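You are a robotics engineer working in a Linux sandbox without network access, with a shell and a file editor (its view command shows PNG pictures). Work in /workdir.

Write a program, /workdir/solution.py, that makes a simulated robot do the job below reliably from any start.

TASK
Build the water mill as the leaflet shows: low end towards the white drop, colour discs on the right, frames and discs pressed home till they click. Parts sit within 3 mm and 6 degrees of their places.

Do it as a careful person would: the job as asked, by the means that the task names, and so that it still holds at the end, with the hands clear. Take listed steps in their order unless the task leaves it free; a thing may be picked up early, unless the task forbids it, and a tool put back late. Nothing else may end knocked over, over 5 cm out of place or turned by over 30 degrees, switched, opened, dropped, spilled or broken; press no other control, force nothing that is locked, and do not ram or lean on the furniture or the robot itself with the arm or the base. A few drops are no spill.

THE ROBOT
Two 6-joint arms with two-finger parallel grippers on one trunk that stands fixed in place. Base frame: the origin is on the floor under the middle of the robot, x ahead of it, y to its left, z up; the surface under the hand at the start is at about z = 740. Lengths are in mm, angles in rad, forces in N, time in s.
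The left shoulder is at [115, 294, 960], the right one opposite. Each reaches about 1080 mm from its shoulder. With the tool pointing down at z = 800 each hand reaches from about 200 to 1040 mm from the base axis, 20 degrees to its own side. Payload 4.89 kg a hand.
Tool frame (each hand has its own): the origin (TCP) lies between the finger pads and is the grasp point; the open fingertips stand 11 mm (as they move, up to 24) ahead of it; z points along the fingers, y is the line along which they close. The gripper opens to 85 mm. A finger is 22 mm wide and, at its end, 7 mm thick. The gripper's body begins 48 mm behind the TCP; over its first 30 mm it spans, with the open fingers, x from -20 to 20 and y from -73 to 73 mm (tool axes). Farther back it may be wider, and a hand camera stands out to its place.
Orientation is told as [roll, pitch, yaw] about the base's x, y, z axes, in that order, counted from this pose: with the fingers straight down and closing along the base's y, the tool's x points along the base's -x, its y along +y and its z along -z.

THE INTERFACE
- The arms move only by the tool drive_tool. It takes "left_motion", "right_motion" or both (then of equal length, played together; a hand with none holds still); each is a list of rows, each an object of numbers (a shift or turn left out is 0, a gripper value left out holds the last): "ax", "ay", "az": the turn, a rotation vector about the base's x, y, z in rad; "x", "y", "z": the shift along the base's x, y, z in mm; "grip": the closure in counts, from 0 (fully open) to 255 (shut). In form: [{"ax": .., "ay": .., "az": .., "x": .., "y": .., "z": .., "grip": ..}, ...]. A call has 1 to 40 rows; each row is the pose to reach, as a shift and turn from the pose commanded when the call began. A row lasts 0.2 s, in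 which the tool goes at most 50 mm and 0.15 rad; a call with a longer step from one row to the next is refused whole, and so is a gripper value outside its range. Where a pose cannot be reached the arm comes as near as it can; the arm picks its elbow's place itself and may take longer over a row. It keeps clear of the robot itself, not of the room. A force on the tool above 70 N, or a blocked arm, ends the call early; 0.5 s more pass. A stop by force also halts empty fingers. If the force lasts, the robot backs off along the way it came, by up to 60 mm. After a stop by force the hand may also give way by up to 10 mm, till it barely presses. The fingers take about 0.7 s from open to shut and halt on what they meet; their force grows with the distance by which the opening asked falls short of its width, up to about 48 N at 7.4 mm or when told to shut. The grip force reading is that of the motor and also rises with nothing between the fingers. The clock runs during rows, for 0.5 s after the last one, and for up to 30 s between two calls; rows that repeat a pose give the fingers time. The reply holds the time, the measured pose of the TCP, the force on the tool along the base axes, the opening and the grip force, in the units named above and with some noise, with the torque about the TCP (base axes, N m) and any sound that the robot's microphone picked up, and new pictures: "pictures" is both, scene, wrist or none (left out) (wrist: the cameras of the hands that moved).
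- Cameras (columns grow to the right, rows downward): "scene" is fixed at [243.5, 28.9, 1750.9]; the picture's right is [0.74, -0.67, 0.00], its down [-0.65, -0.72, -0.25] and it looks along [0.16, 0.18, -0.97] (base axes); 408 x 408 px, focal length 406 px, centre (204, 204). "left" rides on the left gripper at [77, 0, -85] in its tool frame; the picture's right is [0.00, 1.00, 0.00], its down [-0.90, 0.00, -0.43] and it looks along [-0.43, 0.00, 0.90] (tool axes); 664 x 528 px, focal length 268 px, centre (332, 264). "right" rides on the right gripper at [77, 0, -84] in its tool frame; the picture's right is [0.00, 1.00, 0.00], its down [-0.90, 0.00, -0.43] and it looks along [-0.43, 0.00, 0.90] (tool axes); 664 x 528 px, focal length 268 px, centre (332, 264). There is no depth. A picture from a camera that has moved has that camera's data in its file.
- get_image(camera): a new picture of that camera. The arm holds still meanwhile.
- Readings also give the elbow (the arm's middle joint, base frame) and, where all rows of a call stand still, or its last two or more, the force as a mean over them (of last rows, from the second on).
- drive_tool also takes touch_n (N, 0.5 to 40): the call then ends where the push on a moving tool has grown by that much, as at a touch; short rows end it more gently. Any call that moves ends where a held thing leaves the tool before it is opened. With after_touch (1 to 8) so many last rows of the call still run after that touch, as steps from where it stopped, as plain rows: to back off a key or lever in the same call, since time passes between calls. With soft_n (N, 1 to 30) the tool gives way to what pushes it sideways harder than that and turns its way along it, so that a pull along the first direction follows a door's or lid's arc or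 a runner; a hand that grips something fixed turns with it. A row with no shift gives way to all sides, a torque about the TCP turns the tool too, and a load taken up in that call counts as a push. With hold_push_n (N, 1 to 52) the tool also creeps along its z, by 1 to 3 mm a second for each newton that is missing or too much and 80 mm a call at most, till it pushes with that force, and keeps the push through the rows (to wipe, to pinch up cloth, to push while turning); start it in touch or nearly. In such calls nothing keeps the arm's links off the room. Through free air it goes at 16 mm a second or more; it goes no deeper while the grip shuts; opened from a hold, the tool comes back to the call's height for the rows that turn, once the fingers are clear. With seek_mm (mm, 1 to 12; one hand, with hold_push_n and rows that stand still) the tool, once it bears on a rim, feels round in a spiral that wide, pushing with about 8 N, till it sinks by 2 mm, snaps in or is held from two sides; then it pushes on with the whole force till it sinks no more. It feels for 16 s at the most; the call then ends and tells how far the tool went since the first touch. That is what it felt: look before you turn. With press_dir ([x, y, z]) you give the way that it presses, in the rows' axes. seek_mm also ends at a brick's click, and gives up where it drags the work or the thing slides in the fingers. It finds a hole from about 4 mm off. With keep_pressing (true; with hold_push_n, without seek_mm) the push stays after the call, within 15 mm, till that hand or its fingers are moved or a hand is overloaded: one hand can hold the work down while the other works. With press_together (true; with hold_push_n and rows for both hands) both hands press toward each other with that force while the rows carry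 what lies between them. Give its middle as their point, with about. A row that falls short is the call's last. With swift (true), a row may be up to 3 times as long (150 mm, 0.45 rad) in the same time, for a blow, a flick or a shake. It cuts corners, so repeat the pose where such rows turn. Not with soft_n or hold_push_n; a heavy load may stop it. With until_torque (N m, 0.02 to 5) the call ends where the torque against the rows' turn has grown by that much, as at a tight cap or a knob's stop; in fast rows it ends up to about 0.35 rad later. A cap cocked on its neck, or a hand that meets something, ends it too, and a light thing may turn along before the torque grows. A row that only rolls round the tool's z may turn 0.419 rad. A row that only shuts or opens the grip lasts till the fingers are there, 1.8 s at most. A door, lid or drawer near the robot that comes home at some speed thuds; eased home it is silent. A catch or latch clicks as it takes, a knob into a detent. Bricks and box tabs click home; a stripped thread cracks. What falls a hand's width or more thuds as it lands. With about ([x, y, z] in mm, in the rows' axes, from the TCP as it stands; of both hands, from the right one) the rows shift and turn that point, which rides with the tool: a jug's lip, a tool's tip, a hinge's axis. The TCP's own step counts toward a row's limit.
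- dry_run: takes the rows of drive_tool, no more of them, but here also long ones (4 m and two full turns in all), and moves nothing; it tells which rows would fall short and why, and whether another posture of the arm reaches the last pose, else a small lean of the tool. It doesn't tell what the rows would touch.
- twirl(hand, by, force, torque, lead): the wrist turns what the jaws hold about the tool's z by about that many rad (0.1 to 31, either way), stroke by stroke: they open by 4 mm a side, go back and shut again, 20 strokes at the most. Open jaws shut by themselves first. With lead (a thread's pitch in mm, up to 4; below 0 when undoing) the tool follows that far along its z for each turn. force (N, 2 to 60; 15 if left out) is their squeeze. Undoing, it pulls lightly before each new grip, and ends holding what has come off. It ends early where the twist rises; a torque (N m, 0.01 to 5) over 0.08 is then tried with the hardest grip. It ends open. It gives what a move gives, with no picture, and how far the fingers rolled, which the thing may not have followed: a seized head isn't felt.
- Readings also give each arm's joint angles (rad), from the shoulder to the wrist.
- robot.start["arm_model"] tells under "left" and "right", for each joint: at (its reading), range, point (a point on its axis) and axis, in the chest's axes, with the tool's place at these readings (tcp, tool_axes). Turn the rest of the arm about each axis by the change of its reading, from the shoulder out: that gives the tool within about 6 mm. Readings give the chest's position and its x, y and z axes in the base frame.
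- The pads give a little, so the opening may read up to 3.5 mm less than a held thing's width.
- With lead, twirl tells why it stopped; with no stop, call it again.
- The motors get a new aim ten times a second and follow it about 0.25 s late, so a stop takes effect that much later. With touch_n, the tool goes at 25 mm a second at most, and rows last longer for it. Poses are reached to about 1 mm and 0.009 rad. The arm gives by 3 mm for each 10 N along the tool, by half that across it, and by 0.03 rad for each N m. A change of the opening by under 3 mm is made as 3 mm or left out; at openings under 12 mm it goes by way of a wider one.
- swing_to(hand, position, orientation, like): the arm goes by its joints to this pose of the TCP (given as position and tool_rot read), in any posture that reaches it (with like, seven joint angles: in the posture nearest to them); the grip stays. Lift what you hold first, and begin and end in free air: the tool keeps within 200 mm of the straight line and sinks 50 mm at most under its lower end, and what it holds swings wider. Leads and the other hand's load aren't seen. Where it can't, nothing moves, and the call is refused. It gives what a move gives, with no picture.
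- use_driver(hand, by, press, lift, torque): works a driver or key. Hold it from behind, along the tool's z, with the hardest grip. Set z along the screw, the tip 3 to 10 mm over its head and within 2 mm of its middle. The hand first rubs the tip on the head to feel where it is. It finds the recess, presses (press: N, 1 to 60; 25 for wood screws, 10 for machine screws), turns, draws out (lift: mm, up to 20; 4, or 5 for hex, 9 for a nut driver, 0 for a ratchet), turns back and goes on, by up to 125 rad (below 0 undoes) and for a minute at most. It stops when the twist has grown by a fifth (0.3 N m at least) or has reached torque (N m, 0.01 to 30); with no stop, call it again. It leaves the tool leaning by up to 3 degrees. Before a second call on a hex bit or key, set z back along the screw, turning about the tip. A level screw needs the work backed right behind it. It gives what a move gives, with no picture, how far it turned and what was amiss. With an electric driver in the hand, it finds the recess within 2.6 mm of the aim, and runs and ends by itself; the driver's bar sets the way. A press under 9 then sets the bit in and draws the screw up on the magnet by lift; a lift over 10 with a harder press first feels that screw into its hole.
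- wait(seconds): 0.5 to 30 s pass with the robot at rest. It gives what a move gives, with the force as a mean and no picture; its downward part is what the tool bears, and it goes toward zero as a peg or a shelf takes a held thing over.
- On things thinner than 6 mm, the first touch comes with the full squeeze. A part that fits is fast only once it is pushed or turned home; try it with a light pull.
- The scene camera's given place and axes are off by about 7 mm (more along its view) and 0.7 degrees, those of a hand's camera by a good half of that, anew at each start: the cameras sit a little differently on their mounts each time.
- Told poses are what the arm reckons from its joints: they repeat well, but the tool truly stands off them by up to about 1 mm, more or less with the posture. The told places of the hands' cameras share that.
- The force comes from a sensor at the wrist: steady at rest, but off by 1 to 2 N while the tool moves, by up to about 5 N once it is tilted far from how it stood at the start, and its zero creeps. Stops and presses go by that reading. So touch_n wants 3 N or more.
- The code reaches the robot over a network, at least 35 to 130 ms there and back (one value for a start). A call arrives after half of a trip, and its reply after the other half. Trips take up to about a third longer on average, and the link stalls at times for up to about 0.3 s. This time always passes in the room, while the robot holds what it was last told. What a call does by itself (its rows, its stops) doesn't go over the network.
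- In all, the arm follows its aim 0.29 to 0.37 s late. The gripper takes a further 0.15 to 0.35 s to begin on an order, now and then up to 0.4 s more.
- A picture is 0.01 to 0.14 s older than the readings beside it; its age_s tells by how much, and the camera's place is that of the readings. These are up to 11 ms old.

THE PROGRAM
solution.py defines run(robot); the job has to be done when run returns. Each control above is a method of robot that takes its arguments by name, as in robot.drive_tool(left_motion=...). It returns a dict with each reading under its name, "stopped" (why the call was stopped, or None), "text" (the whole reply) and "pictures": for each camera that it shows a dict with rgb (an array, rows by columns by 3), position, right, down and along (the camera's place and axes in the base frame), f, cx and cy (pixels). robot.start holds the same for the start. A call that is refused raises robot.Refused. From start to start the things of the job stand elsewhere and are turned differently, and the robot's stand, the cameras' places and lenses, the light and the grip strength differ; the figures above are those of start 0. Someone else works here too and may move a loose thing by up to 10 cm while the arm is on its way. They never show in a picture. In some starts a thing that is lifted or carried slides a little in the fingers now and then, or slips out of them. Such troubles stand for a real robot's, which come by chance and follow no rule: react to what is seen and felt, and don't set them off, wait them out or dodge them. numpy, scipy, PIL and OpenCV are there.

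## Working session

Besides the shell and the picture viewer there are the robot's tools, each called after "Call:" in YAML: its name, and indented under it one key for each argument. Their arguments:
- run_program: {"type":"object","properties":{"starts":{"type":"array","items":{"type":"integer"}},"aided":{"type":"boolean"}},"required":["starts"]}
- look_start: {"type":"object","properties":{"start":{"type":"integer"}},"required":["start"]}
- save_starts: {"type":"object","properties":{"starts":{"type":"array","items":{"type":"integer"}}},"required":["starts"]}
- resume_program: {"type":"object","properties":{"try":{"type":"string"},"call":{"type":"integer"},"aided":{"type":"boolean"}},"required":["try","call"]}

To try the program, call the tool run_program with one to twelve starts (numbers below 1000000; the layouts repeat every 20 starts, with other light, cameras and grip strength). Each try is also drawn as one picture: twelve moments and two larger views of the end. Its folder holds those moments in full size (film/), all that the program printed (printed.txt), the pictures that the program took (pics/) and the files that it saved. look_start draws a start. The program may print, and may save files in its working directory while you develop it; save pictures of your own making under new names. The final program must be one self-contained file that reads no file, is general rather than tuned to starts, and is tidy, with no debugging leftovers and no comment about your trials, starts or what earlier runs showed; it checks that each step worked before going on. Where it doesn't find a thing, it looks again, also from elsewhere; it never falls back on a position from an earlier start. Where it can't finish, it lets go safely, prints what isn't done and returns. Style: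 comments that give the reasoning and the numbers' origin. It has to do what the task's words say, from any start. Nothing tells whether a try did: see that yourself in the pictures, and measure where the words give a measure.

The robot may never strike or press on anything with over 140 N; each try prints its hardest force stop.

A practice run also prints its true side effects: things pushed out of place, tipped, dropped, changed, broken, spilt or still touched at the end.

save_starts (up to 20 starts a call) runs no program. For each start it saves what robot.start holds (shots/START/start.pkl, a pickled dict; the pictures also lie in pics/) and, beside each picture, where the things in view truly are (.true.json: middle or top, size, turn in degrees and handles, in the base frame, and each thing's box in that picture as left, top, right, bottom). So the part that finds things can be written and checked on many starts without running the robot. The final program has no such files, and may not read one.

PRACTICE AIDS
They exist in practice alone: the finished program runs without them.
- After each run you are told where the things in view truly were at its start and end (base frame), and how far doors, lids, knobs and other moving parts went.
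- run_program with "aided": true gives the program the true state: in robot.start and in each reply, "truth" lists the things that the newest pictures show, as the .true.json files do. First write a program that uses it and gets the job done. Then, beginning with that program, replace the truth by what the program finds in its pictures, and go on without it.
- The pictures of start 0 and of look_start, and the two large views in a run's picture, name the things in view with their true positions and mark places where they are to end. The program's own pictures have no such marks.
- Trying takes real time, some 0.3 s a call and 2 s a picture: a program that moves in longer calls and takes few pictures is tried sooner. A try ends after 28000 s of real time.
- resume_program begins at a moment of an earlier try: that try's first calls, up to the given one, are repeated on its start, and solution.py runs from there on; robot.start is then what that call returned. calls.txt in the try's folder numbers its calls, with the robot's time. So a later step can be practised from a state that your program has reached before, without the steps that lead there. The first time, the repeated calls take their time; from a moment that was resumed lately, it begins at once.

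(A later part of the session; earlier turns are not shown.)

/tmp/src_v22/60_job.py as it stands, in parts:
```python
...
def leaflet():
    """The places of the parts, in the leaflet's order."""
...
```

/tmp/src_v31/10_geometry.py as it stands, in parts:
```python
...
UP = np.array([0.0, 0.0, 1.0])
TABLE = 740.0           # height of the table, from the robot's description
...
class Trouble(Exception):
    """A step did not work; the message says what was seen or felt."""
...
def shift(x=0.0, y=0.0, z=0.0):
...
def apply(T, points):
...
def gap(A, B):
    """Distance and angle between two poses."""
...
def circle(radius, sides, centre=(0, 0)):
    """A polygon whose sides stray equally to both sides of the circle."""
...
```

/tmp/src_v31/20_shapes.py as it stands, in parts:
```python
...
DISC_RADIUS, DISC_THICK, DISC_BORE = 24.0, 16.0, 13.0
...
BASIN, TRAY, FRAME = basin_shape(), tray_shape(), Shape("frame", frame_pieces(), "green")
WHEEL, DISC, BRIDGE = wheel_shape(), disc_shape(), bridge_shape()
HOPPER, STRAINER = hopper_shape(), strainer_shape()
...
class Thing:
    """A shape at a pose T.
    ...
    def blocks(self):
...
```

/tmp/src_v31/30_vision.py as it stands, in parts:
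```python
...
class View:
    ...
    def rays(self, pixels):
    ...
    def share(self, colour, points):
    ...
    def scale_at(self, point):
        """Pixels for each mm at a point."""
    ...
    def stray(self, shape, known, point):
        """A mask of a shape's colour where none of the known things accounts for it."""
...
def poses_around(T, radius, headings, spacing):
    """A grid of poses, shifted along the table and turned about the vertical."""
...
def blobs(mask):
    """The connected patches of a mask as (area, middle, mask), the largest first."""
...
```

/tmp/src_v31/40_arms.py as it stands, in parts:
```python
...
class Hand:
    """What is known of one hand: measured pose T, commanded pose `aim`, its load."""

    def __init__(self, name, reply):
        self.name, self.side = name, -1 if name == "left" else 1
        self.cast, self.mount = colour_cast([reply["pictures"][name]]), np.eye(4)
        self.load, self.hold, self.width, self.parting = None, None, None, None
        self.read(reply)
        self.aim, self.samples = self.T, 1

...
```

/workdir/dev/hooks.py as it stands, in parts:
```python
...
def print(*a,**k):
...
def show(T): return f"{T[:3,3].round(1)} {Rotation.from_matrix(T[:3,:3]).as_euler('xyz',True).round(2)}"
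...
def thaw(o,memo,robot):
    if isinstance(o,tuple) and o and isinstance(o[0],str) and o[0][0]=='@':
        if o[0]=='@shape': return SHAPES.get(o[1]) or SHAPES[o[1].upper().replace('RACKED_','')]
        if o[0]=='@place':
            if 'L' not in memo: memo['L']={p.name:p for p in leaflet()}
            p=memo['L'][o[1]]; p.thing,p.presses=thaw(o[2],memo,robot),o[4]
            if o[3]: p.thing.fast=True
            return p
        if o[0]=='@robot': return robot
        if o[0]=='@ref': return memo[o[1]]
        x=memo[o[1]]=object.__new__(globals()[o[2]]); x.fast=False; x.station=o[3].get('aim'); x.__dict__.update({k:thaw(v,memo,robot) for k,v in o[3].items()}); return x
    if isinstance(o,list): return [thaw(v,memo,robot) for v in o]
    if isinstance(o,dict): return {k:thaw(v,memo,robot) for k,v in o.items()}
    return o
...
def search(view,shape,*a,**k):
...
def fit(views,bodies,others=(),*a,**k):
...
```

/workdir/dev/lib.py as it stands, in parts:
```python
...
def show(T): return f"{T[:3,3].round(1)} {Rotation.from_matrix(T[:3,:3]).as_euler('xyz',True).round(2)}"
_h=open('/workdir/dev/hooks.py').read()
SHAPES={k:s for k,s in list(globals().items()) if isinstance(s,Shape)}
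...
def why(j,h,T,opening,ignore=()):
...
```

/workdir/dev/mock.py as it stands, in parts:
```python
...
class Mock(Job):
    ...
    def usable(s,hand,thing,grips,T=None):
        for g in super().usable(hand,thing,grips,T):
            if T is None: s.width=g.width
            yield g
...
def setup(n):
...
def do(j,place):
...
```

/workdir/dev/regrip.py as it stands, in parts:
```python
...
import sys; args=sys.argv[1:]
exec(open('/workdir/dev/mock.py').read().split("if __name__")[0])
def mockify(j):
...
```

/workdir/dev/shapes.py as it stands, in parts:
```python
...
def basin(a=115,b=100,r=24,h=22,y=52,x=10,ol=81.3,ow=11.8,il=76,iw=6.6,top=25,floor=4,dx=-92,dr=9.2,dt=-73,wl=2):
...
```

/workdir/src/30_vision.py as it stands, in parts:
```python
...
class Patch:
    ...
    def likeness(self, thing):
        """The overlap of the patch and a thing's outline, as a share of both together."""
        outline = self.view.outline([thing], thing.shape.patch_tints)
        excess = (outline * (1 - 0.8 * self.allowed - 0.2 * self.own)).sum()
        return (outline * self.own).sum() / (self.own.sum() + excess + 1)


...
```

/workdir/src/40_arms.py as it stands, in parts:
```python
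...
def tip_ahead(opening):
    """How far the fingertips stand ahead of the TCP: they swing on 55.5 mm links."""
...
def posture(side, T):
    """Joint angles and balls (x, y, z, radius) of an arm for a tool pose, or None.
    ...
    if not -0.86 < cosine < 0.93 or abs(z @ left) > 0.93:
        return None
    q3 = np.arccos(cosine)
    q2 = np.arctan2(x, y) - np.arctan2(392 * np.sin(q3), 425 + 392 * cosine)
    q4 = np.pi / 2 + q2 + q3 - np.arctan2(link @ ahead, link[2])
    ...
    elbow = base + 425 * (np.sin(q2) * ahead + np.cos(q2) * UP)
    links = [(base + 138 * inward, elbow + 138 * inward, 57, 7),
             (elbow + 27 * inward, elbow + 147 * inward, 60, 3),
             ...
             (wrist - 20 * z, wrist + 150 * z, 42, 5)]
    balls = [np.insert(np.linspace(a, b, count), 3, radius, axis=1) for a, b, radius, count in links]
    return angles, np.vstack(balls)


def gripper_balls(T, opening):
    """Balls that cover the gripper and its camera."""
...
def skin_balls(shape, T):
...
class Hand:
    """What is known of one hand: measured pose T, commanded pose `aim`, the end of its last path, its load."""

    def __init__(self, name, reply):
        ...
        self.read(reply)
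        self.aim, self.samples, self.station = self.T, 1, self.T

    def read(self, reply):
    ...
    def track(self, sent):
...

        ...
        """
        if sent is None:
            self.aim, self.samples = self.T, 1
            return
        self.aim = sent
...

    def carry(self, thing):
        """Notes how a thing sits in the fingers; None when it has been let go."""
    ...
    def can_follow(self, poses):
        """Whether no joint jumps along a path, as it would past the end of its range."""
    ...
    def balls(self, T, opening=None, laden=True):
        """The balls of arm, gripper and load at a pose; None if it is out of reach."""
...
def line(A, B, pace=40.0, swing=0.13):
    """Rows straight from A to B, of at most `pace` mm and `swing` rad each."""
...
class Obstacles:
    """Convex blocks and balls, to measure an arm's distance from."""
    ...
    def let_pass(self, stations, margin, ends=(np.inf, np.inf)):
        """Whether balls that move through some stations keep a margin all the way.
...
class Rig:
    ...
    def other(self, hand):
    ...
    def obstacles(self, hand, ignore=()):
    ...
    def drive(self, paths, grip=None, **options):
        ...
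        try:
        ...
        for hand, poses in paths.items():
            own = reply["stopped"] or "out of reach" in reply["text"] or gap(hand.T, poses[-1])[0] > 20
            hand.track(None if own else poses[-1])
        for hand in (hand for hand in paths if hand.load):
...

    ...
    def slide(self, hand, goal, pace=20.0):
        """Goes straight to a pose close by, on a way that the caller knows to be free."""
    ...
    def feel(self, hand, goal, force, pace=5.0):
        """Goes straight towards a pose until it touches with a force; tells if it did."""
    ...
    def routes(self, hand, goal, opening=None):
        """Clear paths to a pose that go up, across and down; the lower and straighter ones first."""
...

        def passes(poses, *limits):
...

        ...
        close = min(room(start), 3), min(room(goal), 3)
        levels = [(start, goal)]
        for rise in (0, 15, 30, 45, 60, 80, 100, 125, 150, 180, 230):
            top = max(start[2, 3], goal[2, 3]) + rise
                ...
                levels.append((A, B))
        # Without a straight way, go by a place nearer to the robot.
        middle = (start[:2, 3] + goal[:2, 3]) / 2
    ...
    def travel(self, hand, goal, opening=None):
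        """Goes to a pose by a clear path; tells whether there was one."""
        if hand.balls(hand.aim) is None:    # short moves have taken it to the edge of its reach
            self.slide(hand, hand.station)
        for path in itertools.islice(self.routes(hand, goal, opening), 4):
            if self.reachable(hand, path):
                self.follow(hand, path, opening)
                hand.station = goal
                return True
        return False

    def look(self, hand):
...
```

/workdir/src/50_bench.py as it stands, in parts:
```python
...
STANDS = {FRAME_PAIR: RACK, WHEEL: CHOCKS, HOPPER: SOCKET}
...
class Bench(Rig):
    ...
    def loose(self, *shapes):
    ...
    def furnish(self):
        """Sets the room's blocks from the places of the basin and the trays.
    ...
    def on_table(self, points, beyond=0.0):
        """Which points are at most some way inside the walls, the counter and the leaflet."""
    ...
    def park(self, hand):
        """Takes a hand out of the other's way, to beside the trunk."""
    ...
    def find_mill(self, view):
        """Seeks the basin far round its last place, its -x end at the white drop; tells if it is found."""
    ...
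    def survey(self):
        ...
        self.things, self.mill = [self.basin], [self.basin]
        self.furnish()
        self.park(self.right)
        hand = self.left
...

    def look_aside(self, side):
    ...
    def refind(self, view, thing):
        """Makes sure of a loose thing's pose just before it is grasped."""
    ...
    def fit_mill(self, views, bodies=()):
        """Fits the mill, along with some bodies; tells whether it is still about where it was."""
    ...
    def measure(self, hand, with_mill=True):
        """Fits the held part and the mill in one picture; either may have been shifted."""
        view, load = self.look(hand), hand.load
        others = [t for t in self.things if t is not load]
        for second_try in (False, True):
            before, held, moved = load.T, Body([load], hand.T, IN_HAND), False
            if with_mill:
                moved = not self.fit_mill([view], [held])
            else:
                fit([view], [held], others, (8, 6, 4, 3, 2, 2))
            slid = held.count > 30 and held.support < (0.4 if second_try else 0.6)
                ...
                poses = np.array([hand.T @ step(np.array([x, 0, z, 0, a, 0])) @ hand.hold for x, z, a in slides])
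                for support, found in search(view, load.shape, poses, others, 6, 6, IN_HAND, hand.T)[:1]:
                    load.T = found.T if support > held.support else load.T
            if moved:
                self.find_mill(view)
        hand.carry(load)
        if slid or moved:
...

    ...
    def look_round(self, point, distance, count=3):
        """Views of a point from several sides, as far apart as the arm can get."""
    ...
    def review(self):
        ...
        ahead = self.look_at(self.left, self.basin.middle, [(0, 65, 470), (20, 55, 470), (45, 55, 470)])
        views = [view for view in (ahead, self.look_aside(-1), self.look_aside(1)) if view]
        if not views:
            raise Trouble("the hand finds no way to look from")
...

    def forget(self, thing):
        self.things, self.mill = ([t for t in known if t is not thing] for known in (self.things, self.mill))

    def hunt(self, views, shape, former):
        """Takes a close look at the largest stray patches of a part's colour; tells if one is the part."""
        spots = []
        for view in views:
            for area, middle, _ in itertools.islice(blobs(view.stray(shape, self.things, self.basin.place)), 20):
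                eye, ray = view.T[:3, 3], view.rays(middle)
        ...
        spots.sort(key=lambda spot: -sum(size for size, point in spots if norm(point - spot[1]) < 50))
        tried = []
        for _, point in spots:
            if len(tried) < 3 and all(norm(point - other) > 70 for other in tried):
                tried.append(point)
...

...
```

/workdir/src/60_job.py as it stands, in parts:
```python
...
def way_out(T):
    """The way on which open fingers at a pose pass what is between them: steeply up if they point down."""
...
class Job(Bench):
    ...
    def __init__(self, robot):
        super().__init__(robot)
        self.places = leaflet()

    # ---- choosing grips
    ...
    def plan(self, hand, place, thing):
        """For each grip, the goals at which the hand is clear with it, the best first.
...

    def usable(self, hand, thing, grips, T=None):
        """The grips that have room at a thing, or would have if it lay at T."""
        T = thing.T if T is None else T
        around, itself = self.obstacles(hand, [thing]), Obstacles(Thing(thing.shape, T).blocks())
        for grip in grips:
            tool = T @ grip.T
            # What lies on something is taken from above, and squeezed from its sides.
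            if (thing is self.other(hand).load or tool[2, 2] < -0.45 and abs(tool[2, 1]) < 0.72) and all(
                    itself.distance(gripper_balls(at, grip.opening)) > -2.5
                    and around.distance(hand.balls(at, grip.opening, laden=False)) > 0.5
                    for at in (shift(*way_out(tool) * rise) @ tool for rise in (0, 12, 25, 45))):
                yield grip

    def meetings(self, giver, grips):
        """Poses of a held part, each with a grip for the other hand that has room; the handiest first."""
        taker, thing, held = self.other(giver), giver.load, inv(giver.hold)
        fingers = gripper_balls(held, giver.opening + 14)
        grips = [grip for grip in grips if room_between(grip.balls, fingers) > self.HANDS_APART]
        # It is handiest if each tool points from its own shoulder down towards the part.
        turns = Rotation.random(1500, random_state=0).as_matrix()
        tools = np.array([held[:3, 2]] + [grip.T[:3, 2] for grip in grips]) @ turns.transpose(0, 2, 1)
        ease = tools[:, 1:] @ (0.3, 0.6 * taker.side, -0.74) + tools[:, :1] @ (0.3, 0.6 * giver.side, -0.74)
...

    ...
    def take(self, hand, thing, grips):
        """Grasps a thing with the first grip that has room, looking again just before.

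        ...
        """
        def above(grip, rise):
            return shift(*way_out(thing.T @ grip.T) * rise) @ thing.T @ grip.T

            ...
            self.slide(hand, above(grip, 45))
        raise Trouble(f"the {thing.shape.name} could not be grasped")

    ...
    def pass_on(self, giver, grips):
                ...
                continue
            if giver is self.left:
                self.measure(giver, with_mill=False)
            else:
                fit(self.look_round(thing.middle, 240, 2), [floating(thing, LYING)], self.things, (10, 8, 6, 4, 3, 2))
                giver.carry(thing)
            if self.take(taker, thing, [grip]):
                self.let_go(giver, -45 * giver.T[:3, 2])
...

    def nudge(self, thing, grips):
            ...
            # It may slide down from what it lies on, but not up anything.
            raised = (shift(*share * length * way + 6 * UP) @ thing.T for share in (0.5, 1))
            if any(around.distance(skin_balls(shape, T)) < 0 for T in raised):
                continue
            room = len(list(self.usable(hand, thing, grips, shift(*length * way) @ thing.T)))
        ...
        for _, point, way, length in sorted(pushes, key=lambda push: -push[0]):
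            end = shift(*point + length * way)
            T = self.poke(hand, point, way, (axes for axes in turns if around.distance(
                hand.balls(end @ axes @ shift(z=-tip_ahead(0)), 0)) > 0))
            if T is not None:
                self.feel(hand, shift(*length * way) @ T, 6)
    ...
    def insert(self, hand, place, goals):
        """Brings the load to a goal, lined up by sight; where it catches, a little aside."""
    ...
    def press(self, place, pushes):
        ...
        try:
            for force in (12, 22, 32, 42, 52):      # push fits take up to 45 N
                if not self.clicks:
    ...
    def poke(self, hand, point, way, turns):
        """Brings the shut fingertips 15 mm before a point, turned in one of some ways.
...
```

```bash
cd /workdir && python3 - <<'E'
def edit(p,*pairs):
    s=open(p).read()
    for a,b in pairs:
        if isinstance(a,tuple): a=s[s.index(a[0]):s.index(a[1])]
        assert s.count(a)==1,(p,a[:60],s.count(a))
        s=s.replace(a,b)
    open(p,'w').write(s)
open('dev/ed.py','w').write('''def edit(p,*pairs):
    p='/workdir/'+p; s=open(p).read()
    for a,b in pairs:
        if isinstance(a,tuple): a=s[s.index(a[0]):s.index(a[1],s.index(a[0]))]
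        assert s.count(a)==1,(p,a[:60],s.count(a))
        s=s.replace(a,b)
    open(p,'w').write(s)
''')
edit('src/30_vision.py',('''        return (outline * self.own).sum() / (self.own.sum() + excess + 1)
''','''        overlap = (outline * self.own).sum() / (self.own.sum() + excess + 1)
        if thing.shape is DISC:     # only its colours tell its face from its back
            face = thing.T[:3, 2] @ (self.view.T[:3, 3] - thing.middle) > 0
            pie = self.view.share("pie", apply(thing.T, np.insert(circle(12, 16), 2, DISC_THICK * face, axis=1)))
            overlap *= 1 - 0.6 * abs(pie - face)
        return overlap
'''))
edit('src/40_arms.py',
('''            own = reply["stopped"] or "out of reach" in reply["text"] or gap(hand.T, poses[-1])[0] > 20
''','''            # Only a force holds a hand far off its aim.
            astray = gap(hand.T, poses[-1])[0] > 8 and norm(hand.force) < 8
            own = astray or reply["stopped"] or "out of reach" in reply["text"]
'''),
('''    """What is known of one hand: measured pose T, commanded pose `aim`, the end of its last path, its load."""''',
 '''    """What is known of one hand: measured pose T, commanded pose `aim`, its load."""'''),
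('''        self.aim, self.samples, self.station = self.T, 1, self.T
''','''        self.aim, self.samples, self.last_in_reach = self.T, 1, self.T
'''),
('''        if sent is None:
            self.aim, self.samples = self.T, 1
''','''        if self.balls(self.aim) is not None:
            self.last_in_reach = self.aim
        if sent is None:
            self.aim, self.samples = self.T, 1
'''),
('''        if hand.balls(hand.aim) is None:    # short moves have taken it to the edge of its reach
            self.slide(hand, hand.station)
''','''        if hand.balls(hand.aim) is None:    # a short move has taken it to the edge of its reach
            self.slide(hand, hand.last_in_reach)
'''),
('''                hand.station = goal
''',''),
(('        levels = [(start, goal)]\n','        # Without a straight way'),'''        top, levels = max(start[2, 3], goal[2, 3]), [(start, goal)]
        rises = [(top + more - start[2, 3], top + more - goal[2, 3])
                 for more in (0, 15, 30, 45, 60, 80, 100, 125, 150, 180, 230)]
        # Far out the arm cannot get as high as close by, so the way across may have to slope.
        for first, last in rises + [(50, 0), (0, 50), (50, 50), (110, 0), (0, 110)]:
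            A, B = shift(z=first) @ start, shift(z=last) @ goal
            if passes([start] + line(start, A), close[0]) and passes([B] + line(B, goal), close[1]):
                levels.append((A, B))
'''))
edit('src/50_bench.py',
('''        """Fits the held part and the mill in one picture; either may have been shifted."""
        view, load = self.look(hand), hand.load
        others = [t for t in self.things if t is not load]
''','''        """Fits the held part and the mill in one picture; either may have been shifted.

        Only the left camera's mount is known well, so it also looks at the right hand's load.
        """
        load, others = hand.load, [t for t in self.things if t is not hand.load]
        views = [self.look(hand)] if hand is self.left else self.look_round(load.middle, 240, 2)
        if not views:
            raise Trouble("the hand finds no way to look from")
'''),
('moved = not self.fit_mill([view], [held])','moved = not self.fit_mill(views, [held])'),
('fit([view], [held], others, (8','fit(views, [held], others, (8'),
('search(view, load.shape, poses, others, 6','search(views[0], load.shape, poses, others, 6'),
('''            if moved:
                self.find_mill(view)
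''','''            if moved:
                self.find_mill(views[0])
'''),
(('        spots = []\n        for view in views:\n            for area','        tried = []'),
'''        spots, mill = [], Obstacles([planes for thing in self.mill for planes in thing.blocks()])
        for view in views:
            for area, middle, _ in itertools.islice(blobs(view.stray(shape, self.things, self.basin.place)), 20):
                eye, ray = view.T[:3, 3], view.rays(middle)
                for height in range(0, 280, 30):    # it lies on the table or on the mill
                    point = eye + ray * (TABLE + shape.radius / 2 + height - eye[2]) / min(ray[2], -0.1)
                    size = area / (view.scale_at(point) * shape.radius) ** 2
                    borne = not height or mill.distance(np.array([[*point, 0.7 * shape.radius]])) < 0
                    if borne and 0.1 < size < 6 and norm(point - self.basin.place) < 520 and self.on_table(point, 40):
                        spots.append((view, min(size, 1.0), point))

        def agreement(point):
            return sum(max((size / (1 + (norm(point - other) / 35) ** 2) for seen_in, size, other in spots
                            if seen_in is view), default=0) for view in views)

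'''),
('''        for _, point in spots:
            if len(tried)''','''        for point in sorted((point for _, _, point in spots), key=agreement, reverse=True):
            if len(tried)'''),
('''        self.furnish()
        # The frames go first''','''        for side, view in aside.items():
            if view:
                self.refind_tray(view, self.trays[side])
        self.furnish()
        # The frames go first'''),
('''        views = [view for view in (ahead, self.look_aside(-1), self.look_aside(1)) if view]
''','''        aside = {side: self.look_aside(side) for side in (-1, 1)}
        views = [view for view in (ahead, *aside.values()) if view]
'''),
('''    def forget(self, thing):''','''    def refind_tray(self, view, tray):
        """Finds a tray again, in case it has been pushed; its stands are fixed to it."""
        others = [t for t in self.things if t is not tray]
        for support, found in search(view, TRAY, poses_around(tray.T, 100, range(-12, 13, 3), 8), others, count=3)[:1]:
            if support > 0.4 and gap(found.T, tray.T)[0] > 4:
                change = found.T @ inv(tray.T)
                for thing in [t for t in self.things if t.shape in (TRAY, *STANDS.values())
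                              and norm(t.place - tray.place) < 170]:
                    thing.T = change @ thing.T

    def forget(self, thing):'''))
edit('src/60_job.py',
('''        self.places = leaflet()
''','''        self.places, self.misses = leaflet(), []
'''),
(('    def usable(self','    def meetings('),'''    def usable(self, hand, thing, grips, T=None):
        """The grips that have room at a thing (if it lay at T), each with an opening and a way out."""
        T = thing.T if T is None else T
        around, itself = self.obstacles(hand, [thing]), Obstacles(Thing(thing.shape, T).blocks())
        choices = [(grip, grip.opening) for grip in grips]
        if hand is self.left:   # it sees where it grasps, so in a tight place 2.5 mm at each finger will do
            choices += [(grip, grip.width + 5) for grip in grips if grip.opening > grip.width + 6]
        for grip, opening in choices:
            tool = T @ grip.T
            # What lies on something is taken from above, and squeezed from its sides.
            if thing is not self.other(hand).load and (tool[2, 2] > -0.45 or abs(tool[2, 1]) > 0.72):
                continue
            snug = np.clip(itself.distance(gripper_balls(tool, opening)), -2, 2) - 0.7
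            for way in (way_out(tool), -tool[:3, 2]):
                if all(around.distance(hand.balls(at, opening, laden=False)) > 0.5
                       and itself.distance(gripper_balls(at, opening)) > snug
                       for at in (shift(*way * rise) @ tool for rise in (0, 6, 12, 18, 25, 35, 45))):
                    yield grip, opening, way
                    break

'''),
(('        def above(grip, rise):','        raise Trouble(f"the {thing.shape.name} could not be grasped")'),'''        def above(rise):
            return shift(*way * rise) @ thing.T @ grip.T

        def doubts(grip):   # how often a like grip has missed; at a part as laid out, that is mostly chance
            return sum(name == thing.shape.name and norm((T - grip.T)[:3, 2]) < 0.45 and gap(T, grip.T)[0] < 15
                       for name, T in self.misses) // (3 if thing.level else 1)

        for _ in range(5):
            for grip, opening, way in self.usable(hand, thing, sorted(grips, key=doubts)):
                if self.travel(hand, above(45), opening):
                    break
            else:
                return None
            if hand is self.left:   # the right camera's mount is not known so well
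                self.refind(self.look(hand), thing)
            distance, angle = gap(hand.aim, above(45))
            if distance > 8 or angle > 0.1:
                continue
            self.slide(hand, above(35))
            if not self.feel(hand, above(0), 8) and gap(hand.T, above(0))[0] < 3:
                self.grip(hand, 0)
                if abs(hand.opening - grip.width) < 3:
                    hand.width, hand.parting = hand.opening, grip.parting
                    hand.carry(thing)
                    return grip
                self.grip(hand, opening)
            self.misses.append((thing.shape.name, grip.T))
            self.slide(hand, above(45))
'''),
(('            if giver is self.left:\n                self.measure','            if self.take(taker'),'''            self.measure(giver, with_mill=False)
'''),
('''            raised = (shift(*share * length * way + 6 * UP) @ thing.T for share in (0.5, 1))
            if any(around.distance(skin_balls(shape, T)) < 0 for T in raised):
''','''            if not around.let_pass([skin_balls(shape, shift(*way * gone + 6 * UP) @ thing.T)
                                    for gone in (20, length)], 1):
'''),
('''            end = shift(*point + length * way)
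            T = self.poke(hand, point, way, (axes for axes in turns if around.distance(
                hand.balls(end @ axes @ shift(z=-tip_ahead(0)), 0)) > 0))
''','''            ends = [shift(*point + gone * way) for gone in (-25, length)]
            T = self.poke(hand, point, way, (axes for axes in turns if around.let_pass(
                [hand.balls(end @ axes @ shift(z=-tip_ahead(0)), 0) for end in ends], 2)))
'''),
('(12, 22, 32, 42, 52):      # push fits take up to 45 N','(12, 22, 32, 42, 51, 59):      # push fits take up to 45 N; about 0.9 of these arrive'),
)
edit('dev/hooks.py',("x.station=o[3].get('aim');","x.last_in_reach=o[3].get('aim'); x.misses=[];"))
edit('dev/mock.py',("if T is None: s.width=g.width","if T is None: s.width=g[0].width"))
E
bash dev/mockall.sh; python3 dev/regrip.py 34_40:287 27_20 27_27 27_29 27_25
```

```text
0 | g0 h75 l0|g0 h75 l0|g0 h183|g0 h203|g0 h163 l40 r40|g0 h218 l40 r40|g0 h202|g0 h244|g2 h298|v3 888 10s
1 | g20 h116 l0|g12 h97 l0|g0 h183|g1 h189|g5 h52 l32 r40|g2 h138 l40 r40|g0 h432|g0 h244|g0 h298|v3 965 10s
2 | g0 h75 l0|g0 h75 l0|g0 h183|g0 h203|g0 h163 l40 r40|g0 h218 l40 r40|g0 h202|g0 h244|g0 h298|v3 896 8s
3 | g0 h75 l0|g0 h75 l0|g0 h183|g0 h188|g1 h163 l40 r40|g0 h218 l40 r40|g0 h217|g0 h244|g2 h298|v3 902 9s
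4 | g0 h75 l0|g0 h75 l0|g0 h183|g0 h203|g3 h187 l32 r40|g0 h218 l32 r40|g0 h202|g0 h244|g0 h298|v3 886 11s
5 | g0 h75 l0|g0 h75 l0|g0 h183|g0 h203|g3 h188 l32 r40|g0 h218 l32 r40|g0 h202|g0 h244|g2 h298|v3 892 8s
6 | g0 h75 l0|g0 h75 l0|g0 h113|g1 !follow !follow h184|g0 h143 l32 r40|g0 h218 l32 r40|g0 h202|g0 h244|g0 h298|v3 908 9s
7 | g0 h75 l0|g0 h75 l0|g0 h163|g0 h188|g0 h163 l40 r40|g0 h238 l40 r32|g0 h217|g0 h244|g0 h298|v3 912 13s
8 | g4 h195 l0|g0 h75 l0|g0 h183|g0 h203|g3 h188 l40 r40|g1 h218 l32 r40|g1 h432|g0 h244|g2 h298|v3 939 14s
9 | g0 h75 l0|g0 h75 l0|g0 h163|g0 h203|g0 h163 l40 r40|g0 h218 l40 r32|g0 h202|g0 h244|g0 h298|v3 895 9s
10 | g0 h75 l0|g0 h75 l0|g0 h163|g0 h203|g0 h163 l40 r40|g0 h218 l40 r40|g0 h217|g0 h244|g0 h298|v3 884 11s
11 | g0 h75 l0|g0 h75 l0|g0 h183|g0 h203|g0 h162 l40 r40|g0 h218 l40 r32|g0 h217|g0 h244|g0 h298|v3 901 10s
12 | g0 h75 l0|g0 h75 l0|g0 h163|g0 h188|g0 h143 l40 r40|g0 h218 l40 r32|g0 h217|g0 h244|g0 h298|v3 891 11s
13 | g0 h75 l0|g0 h75 l0|g0 h163|g0 h188|g0 h163 l40 r25|g0 h218 l40 r40|g0 h202|g0 h244|g0 h298|v3 888 11s
14 | g0 h75 l0|g0 h75 l0|g0 h163|g0 h188|g0 h143 l40 r32|g0 h218 l40 r40|g0 h217|g0 h244|g0 h298|v3 903 11s
15 | g0 h75 l0|g0 h75 l0|g0 h163|g0 h188|g0 h188 l40 r32|g0 h218 l40 r40|g0 h202|g0 h244|g0 h298|v3 886 12s
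16 | g0 h75 l0|g0 h75 l0|g0 h183|g0 h203|g0 h188 l40 r40|g0 h218 l32 r40|g0 h202|g0 h244|g0 h298|v3 891 11s
17 | g0 h75 l0|g0 h75 l0|g0 h183|g0 h203|g80 h180 l40 r32|g4 h218 l40 r40|g0 h217|g0 h244|g2 h298|v3 919 11s
18 | g0 h75 l0|g0 h75 l0|g0 h163|g0 h188|g0 h143 l32 r40|g0 h218 l32 r40|g0 h217|g0 h244|g0 h298|v3 895 8s
19 | g0 h75 l0|g0 h75 l0|g0 h183|g0 h203|g0 h163 l40 r40|g6 h218 l40 r40|g0 h217|g0 h244|g0 h298|v3 916 8s
34_40:287 | none spare(w48.0) Rspare(w16.0) g15 !follow !follow h248 l32 r40 316 7s
27_20 | none g28 Rspare(w12) g0 h312 l0 247 4s
27_27 | none spare(w26.4) Rspare(w12) g6 h249 l0 234 2s
27_29 | none g92 Rspare(w12) g2 h191 l0 241 2s
27_25 | none none - - - - - - - - - - - - - - FAIL the second frame lies out of reach 0 3s
```

```bash
cd /workdir && cat > dev/t1.py <<'E'
import sys; sys.argv=sys.argv[:1]
exec(open('/workdir/dev/mock.py').read().split("if __name__")[0])
import traceback
_d=Mock.drive
def drive(s,paths,grip=None,**o):
    for h,p in paths.items():
        if not h.can_follow([h.aim]+list(p)):
            print([f.name for f in traceback.extract_stack()[-6:-1]],show(h.aim),show(p[-1]),[None if a is None else a[0].round(2) for a in (posture(h.side,T) for T in (h.aim,p[0],p[-1]))])
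    return _d(s,paths,grip,**o)
Mock.drive=drive
j=setup(6); j.park(j.right)
for place in j.places[:4]: do(j,place)
j=setup(0); j.park(j.right); th=j.loose(STRAINER)[0]; g=j.places[-1].grips[0]; T=th.T@g.T
it=Obstacles(th.blocks())
print([(round(it.distance(gripper_balls(shift(z=z)@T,g.opening)),1),why(j,j.left,shift(z=z)@T,g.opening,[th])) for z in (0,6,12,18,25,35,45)])
E
python3 dev/t1.py
```

```text
['fetch', 'pick_up', 'lift', 'slide', 'follow'] [885.5 -63.6 820. ] [-180.   15. -176.] [885.5 -63.6 845. ] [-180.   15. -176.] [array([0.42, 1.3 , 0.39, 1.92, 1.69, 0.48]), array([0.42, 1.29, 0.38, 1.91, 1.69, 0.48]), None]
['fetch', 'insert', 'travel', 'slide', 'follow'] [885.5 -63.6 845. ] [-180.   15. -176.] [623.1 221.7 929.9] [ 179.88    5.62 -178.51] [None, array([0.41, 1.18, 0.54, 1.95, 1.69, 0.47]), array([0.12, 0.3 , 1.82, 2.22, 1.59, 0.14])]
[(np.float64(8.0), '6:finger-hopper'), (np.float64(9.0), '11:finger-hopper'), (np.float64(9.5), '10:finger-hopper'), (np.float64(9.5), '5:finger-hopper'), (np.float64(9.5), '11:finger-hopper'), (np.float64(14.0), '15:finger-hopper'), (np.float64(24.0), '22:finger-hopper')]
```

```bash
cd /workdir && python3 - <<'E'
exec(open('dev/ed.py').read())
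edit('src/60_job.py',(('            snug = np.clip(','    def meetings('),'''            snug = np.clip(itself.distance(gripper_balls(tool, opening)), -2, 2) - 0.7
            # The hand has to get out upwards with the part, but the open fingers may come along the tool instead.
            for way in (way_out(tool), -tool[:3, 2]):
                poses = [shift(*way * rise) @ tool for rise in (0, 6, 12, 18, 25, 35, 45)]
                if any(around.distance(hand.balls(at, opening, laden=False)) < 0.5 for at in poses):
                    break
                if all(itself.distance(gripper_balls(at, opening)) > snug for at in poses):
                    yield grip, opening, way
                    break

'''))
E
cat > dev/t1.py <<'E'
import sys; sys.argv=sys.argv[:1]
exec(open('/workdir/dev/mock.py').read().split("if __name__")[0])
j=setup(0); j.park(j.right)
for place in j.places[:-1]: do(j,place)
p=j.places[-1]; th=j.loose(STRAINER)[0]; h=j.left; pl=j.plan(h,p,th)
print([p.grips.index(g) for g in pl][:5],[p.grips.index(g[0]) for g in j.usable(h,th,pl)][:5],j.misses)
for g in p.grips[:2]:
  T=th.T@g.T; print([why(j,h,shift(z=z)@T,g.opening,[th]) for z in (0,6,12,18,25,35,45)],len(list(j.routes(h,shift(z=45)@T,g.opening))))
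E
python3 dev/t1.py; python3 dev/mock.py 6
```

```text
[0, 1, 2, 3, 4] [2, 3, 6, 7, 10] []
['10:w1-hopper', '6:w1-hopper', '1:w1-hopper', '-1:w1-hopper', '6:w1-hopper', '16:w1-hopper', '26:w1-hopper'] 59
['10:w1-hopper', '6:w1-hopper', '1:w1-hopper', '-1:w1-hopper', '6:w1-hopper', '16:w1-hopper', '26:w1-hopper'] 57
6 | g0 h75 l0|g0 h75 l0|g0 h113|g3 h208|g0 h143 l32 r40|g0 h218 l32 r40|g0 h202|g0 h244|g0 h298|v3 880 7s
```

```bash
cd /workdir && python3 - <<'E'
exec(open('dev/ed.py').read())
edit('src/40_arms.py',(('    links = [(base','    balls = [np.insert'),'''    # The radii have 5 mm to spare, since a link, unlike a finger, feels nothing of what it meets.
    links = [(base + 138 * inward, elbow + 138 * inward, 62, 7),
             (elbow + 27 * inward, elbow + 147 * inward, 65, 3),
             (elbow + 7 * inward, forearm_end, 48, 9),
             (forearm_end - 20 * inward, bend, 49, 4),
             (bend, wrist + 10 * link, 49, 3),
             (wrist - 20 * z, wrist + 150 * z, 45, 5)]
'''))
E
bash dev/mockall.sh; python3 dev/regrip.py 34_40:287 27_20 27_27 27_29
```

```text
0 | g0 h75 l0|g4 h75 l0|g0 h183|g0 h203|g0 h163 l40 r40|g0 h218 l40 r40|g0 h202|g0 h244|g2 h298|v3 885 10s
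1 | g24 h152 l0|g12 h192 l0|g0 h183|g1 h189|g5 h63 l32 r40|g3 h127 l40 r40|g0 h432|g0 h244|g2 FAIL strainer: Trouble("there is no way to the strainer's place") 865 14s
2 | g0 h75 l0|g4 h75 l0|g0 h183|g0 h203|g1 h143 l40 r40|g0 h218 l40 r25|g0 h202|g0 h244|g0 h298|v3 902 9s
3 | g0 h75 l0|g4 h75 l0|g0 h183|g0 h188|g1 h163 l40 r32|g0 h218 l40 r32|g0 h217|g0 h244|g2 h298|v3 905 11s
4 | g0 h75 l0|g4 h75 l0|g0 h183|g0 h203|g3 h187 l32 r32|g0 h218 l32 r32|g0 h202|g0 h244|g2 h298|v3 882 9s
5 | g0 h75 l0|g4 h75 l0|g0 h183|g1 h204|g3 h188 l32 r40|g0 h218 l32 r40|g0 h202|g0 h244|g6 h298|v3 888 11s
6 | g0 h75 l0|g4 h75 l0|g0 h113|g3 h208|g0 h143 l25 r40|g0 h218 l32 r40|g0 h202|g0 h244|g2 h298|v3 891 11s
7 | g0 h75 l0|g4 h75 l0|g0 h163|g0 h188|g48 h159 l40 r32|g8 h218 l40 r25|g0 h217|g0 h244|g0 h298|v3 912 13s
8 | g16 h195 l0|g12 h75 l0|g0 h183|g0 h203|g3 h188 l32 r40|g1 h218 l32 r40|g5 h432|g0 h244|g2 h298|v3 994 16s
9 | g0 h75 l0|g4 h75 l0|g0 h163|g0 h203|g0 h163 l40 r32|g0 h218 l40 r32|g0 h202|g0 h244|g0 h298|v3 890 12s
10 | g0 h75 l0|g4 h75 l0|g0 h163|g0 h203|g1 h163 l40 r40|g0 h218 l40 r40|g0 h217|g0 h244|g0 h298|v3 887 11s
11 | g0 h75 l0|g4 h75 l0|g0 h183|g0 h203|g0 h162 l40 r40|g0 h218 l40 r32|g0 h202|g0 h244|g0 h298|v3 897 10s
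12 | g0 h75 l0|g4 h75 l0|g0 h163|g0 h188|g0 h143 l40 r40|g0 h218 l40 r32|g0 h202|g0 h244|g0 h298|v3 884 8s
13 | g0 h75 l0|g4 h75 l0|g0 h163|g0 h188|g0 h163 l40 r35|g0 h218 l40 r35|g0 h202|g0 h244|g0 h298|v3 890 11s
14 | g0 h75 l0|g4 h75 l0|g0 h163|g0 h188|g0 h143 l40 r32|g0 h218 l32 r40|g0 h217|g0 h244|g0 h298|v3 910 9s
15 | g0 h75 l0|g4 h75 l0|g0 h163|g0 h188|g0 h188 l40 r25|g0 h218 l40 r35|g0 h217|g0 h244|g0 h298|v3 888 8s
16 | g0 h75 l0|g4 h75 l0|g0 h183|g0 h203|g1 h188 l40 r40|g0 h218 l32 r40|g0 h202|g0 h244|g0 h298|v3 895 8s
17 | g0 h75 l0|g4 h75 l0|g0 h183|g0 h203|g80 h180 l40 r25|g6 h218 l40 r35|g0 h217|g0 h244|g2 h298|v3 919 9s
18 | g0 h75 l0|g4 h75 l0|g0 h163|g0 h188|g0 h143 l32 r40|g0 h218 l32 r32|g0 h217|g0 h244|g0 h298|v3 892 12s
19 | g0 h75 l0|g4 h75 l0|g0 h183|g1 h204|g0 h163 l40 r40|g8 h218 l32 r40|g0 h202|g0 h244|g2 FAIL strainer: Trouble("there is no way to the strainer's place") 825 10s
34_40:287 | none spare(w48.0) Rspare(w16.0) g15 !follow !follow h248 l32 r40 316 6s
27_20 | none g28 Rspare(w12) g4 h472 l0 269 2s
27_27 | none spare(w26.4) Rspare(w12) g4 h337 l0 249 1s
27_29 | none g92 Rspare(w12) g2 h191 l0 241 1s
```

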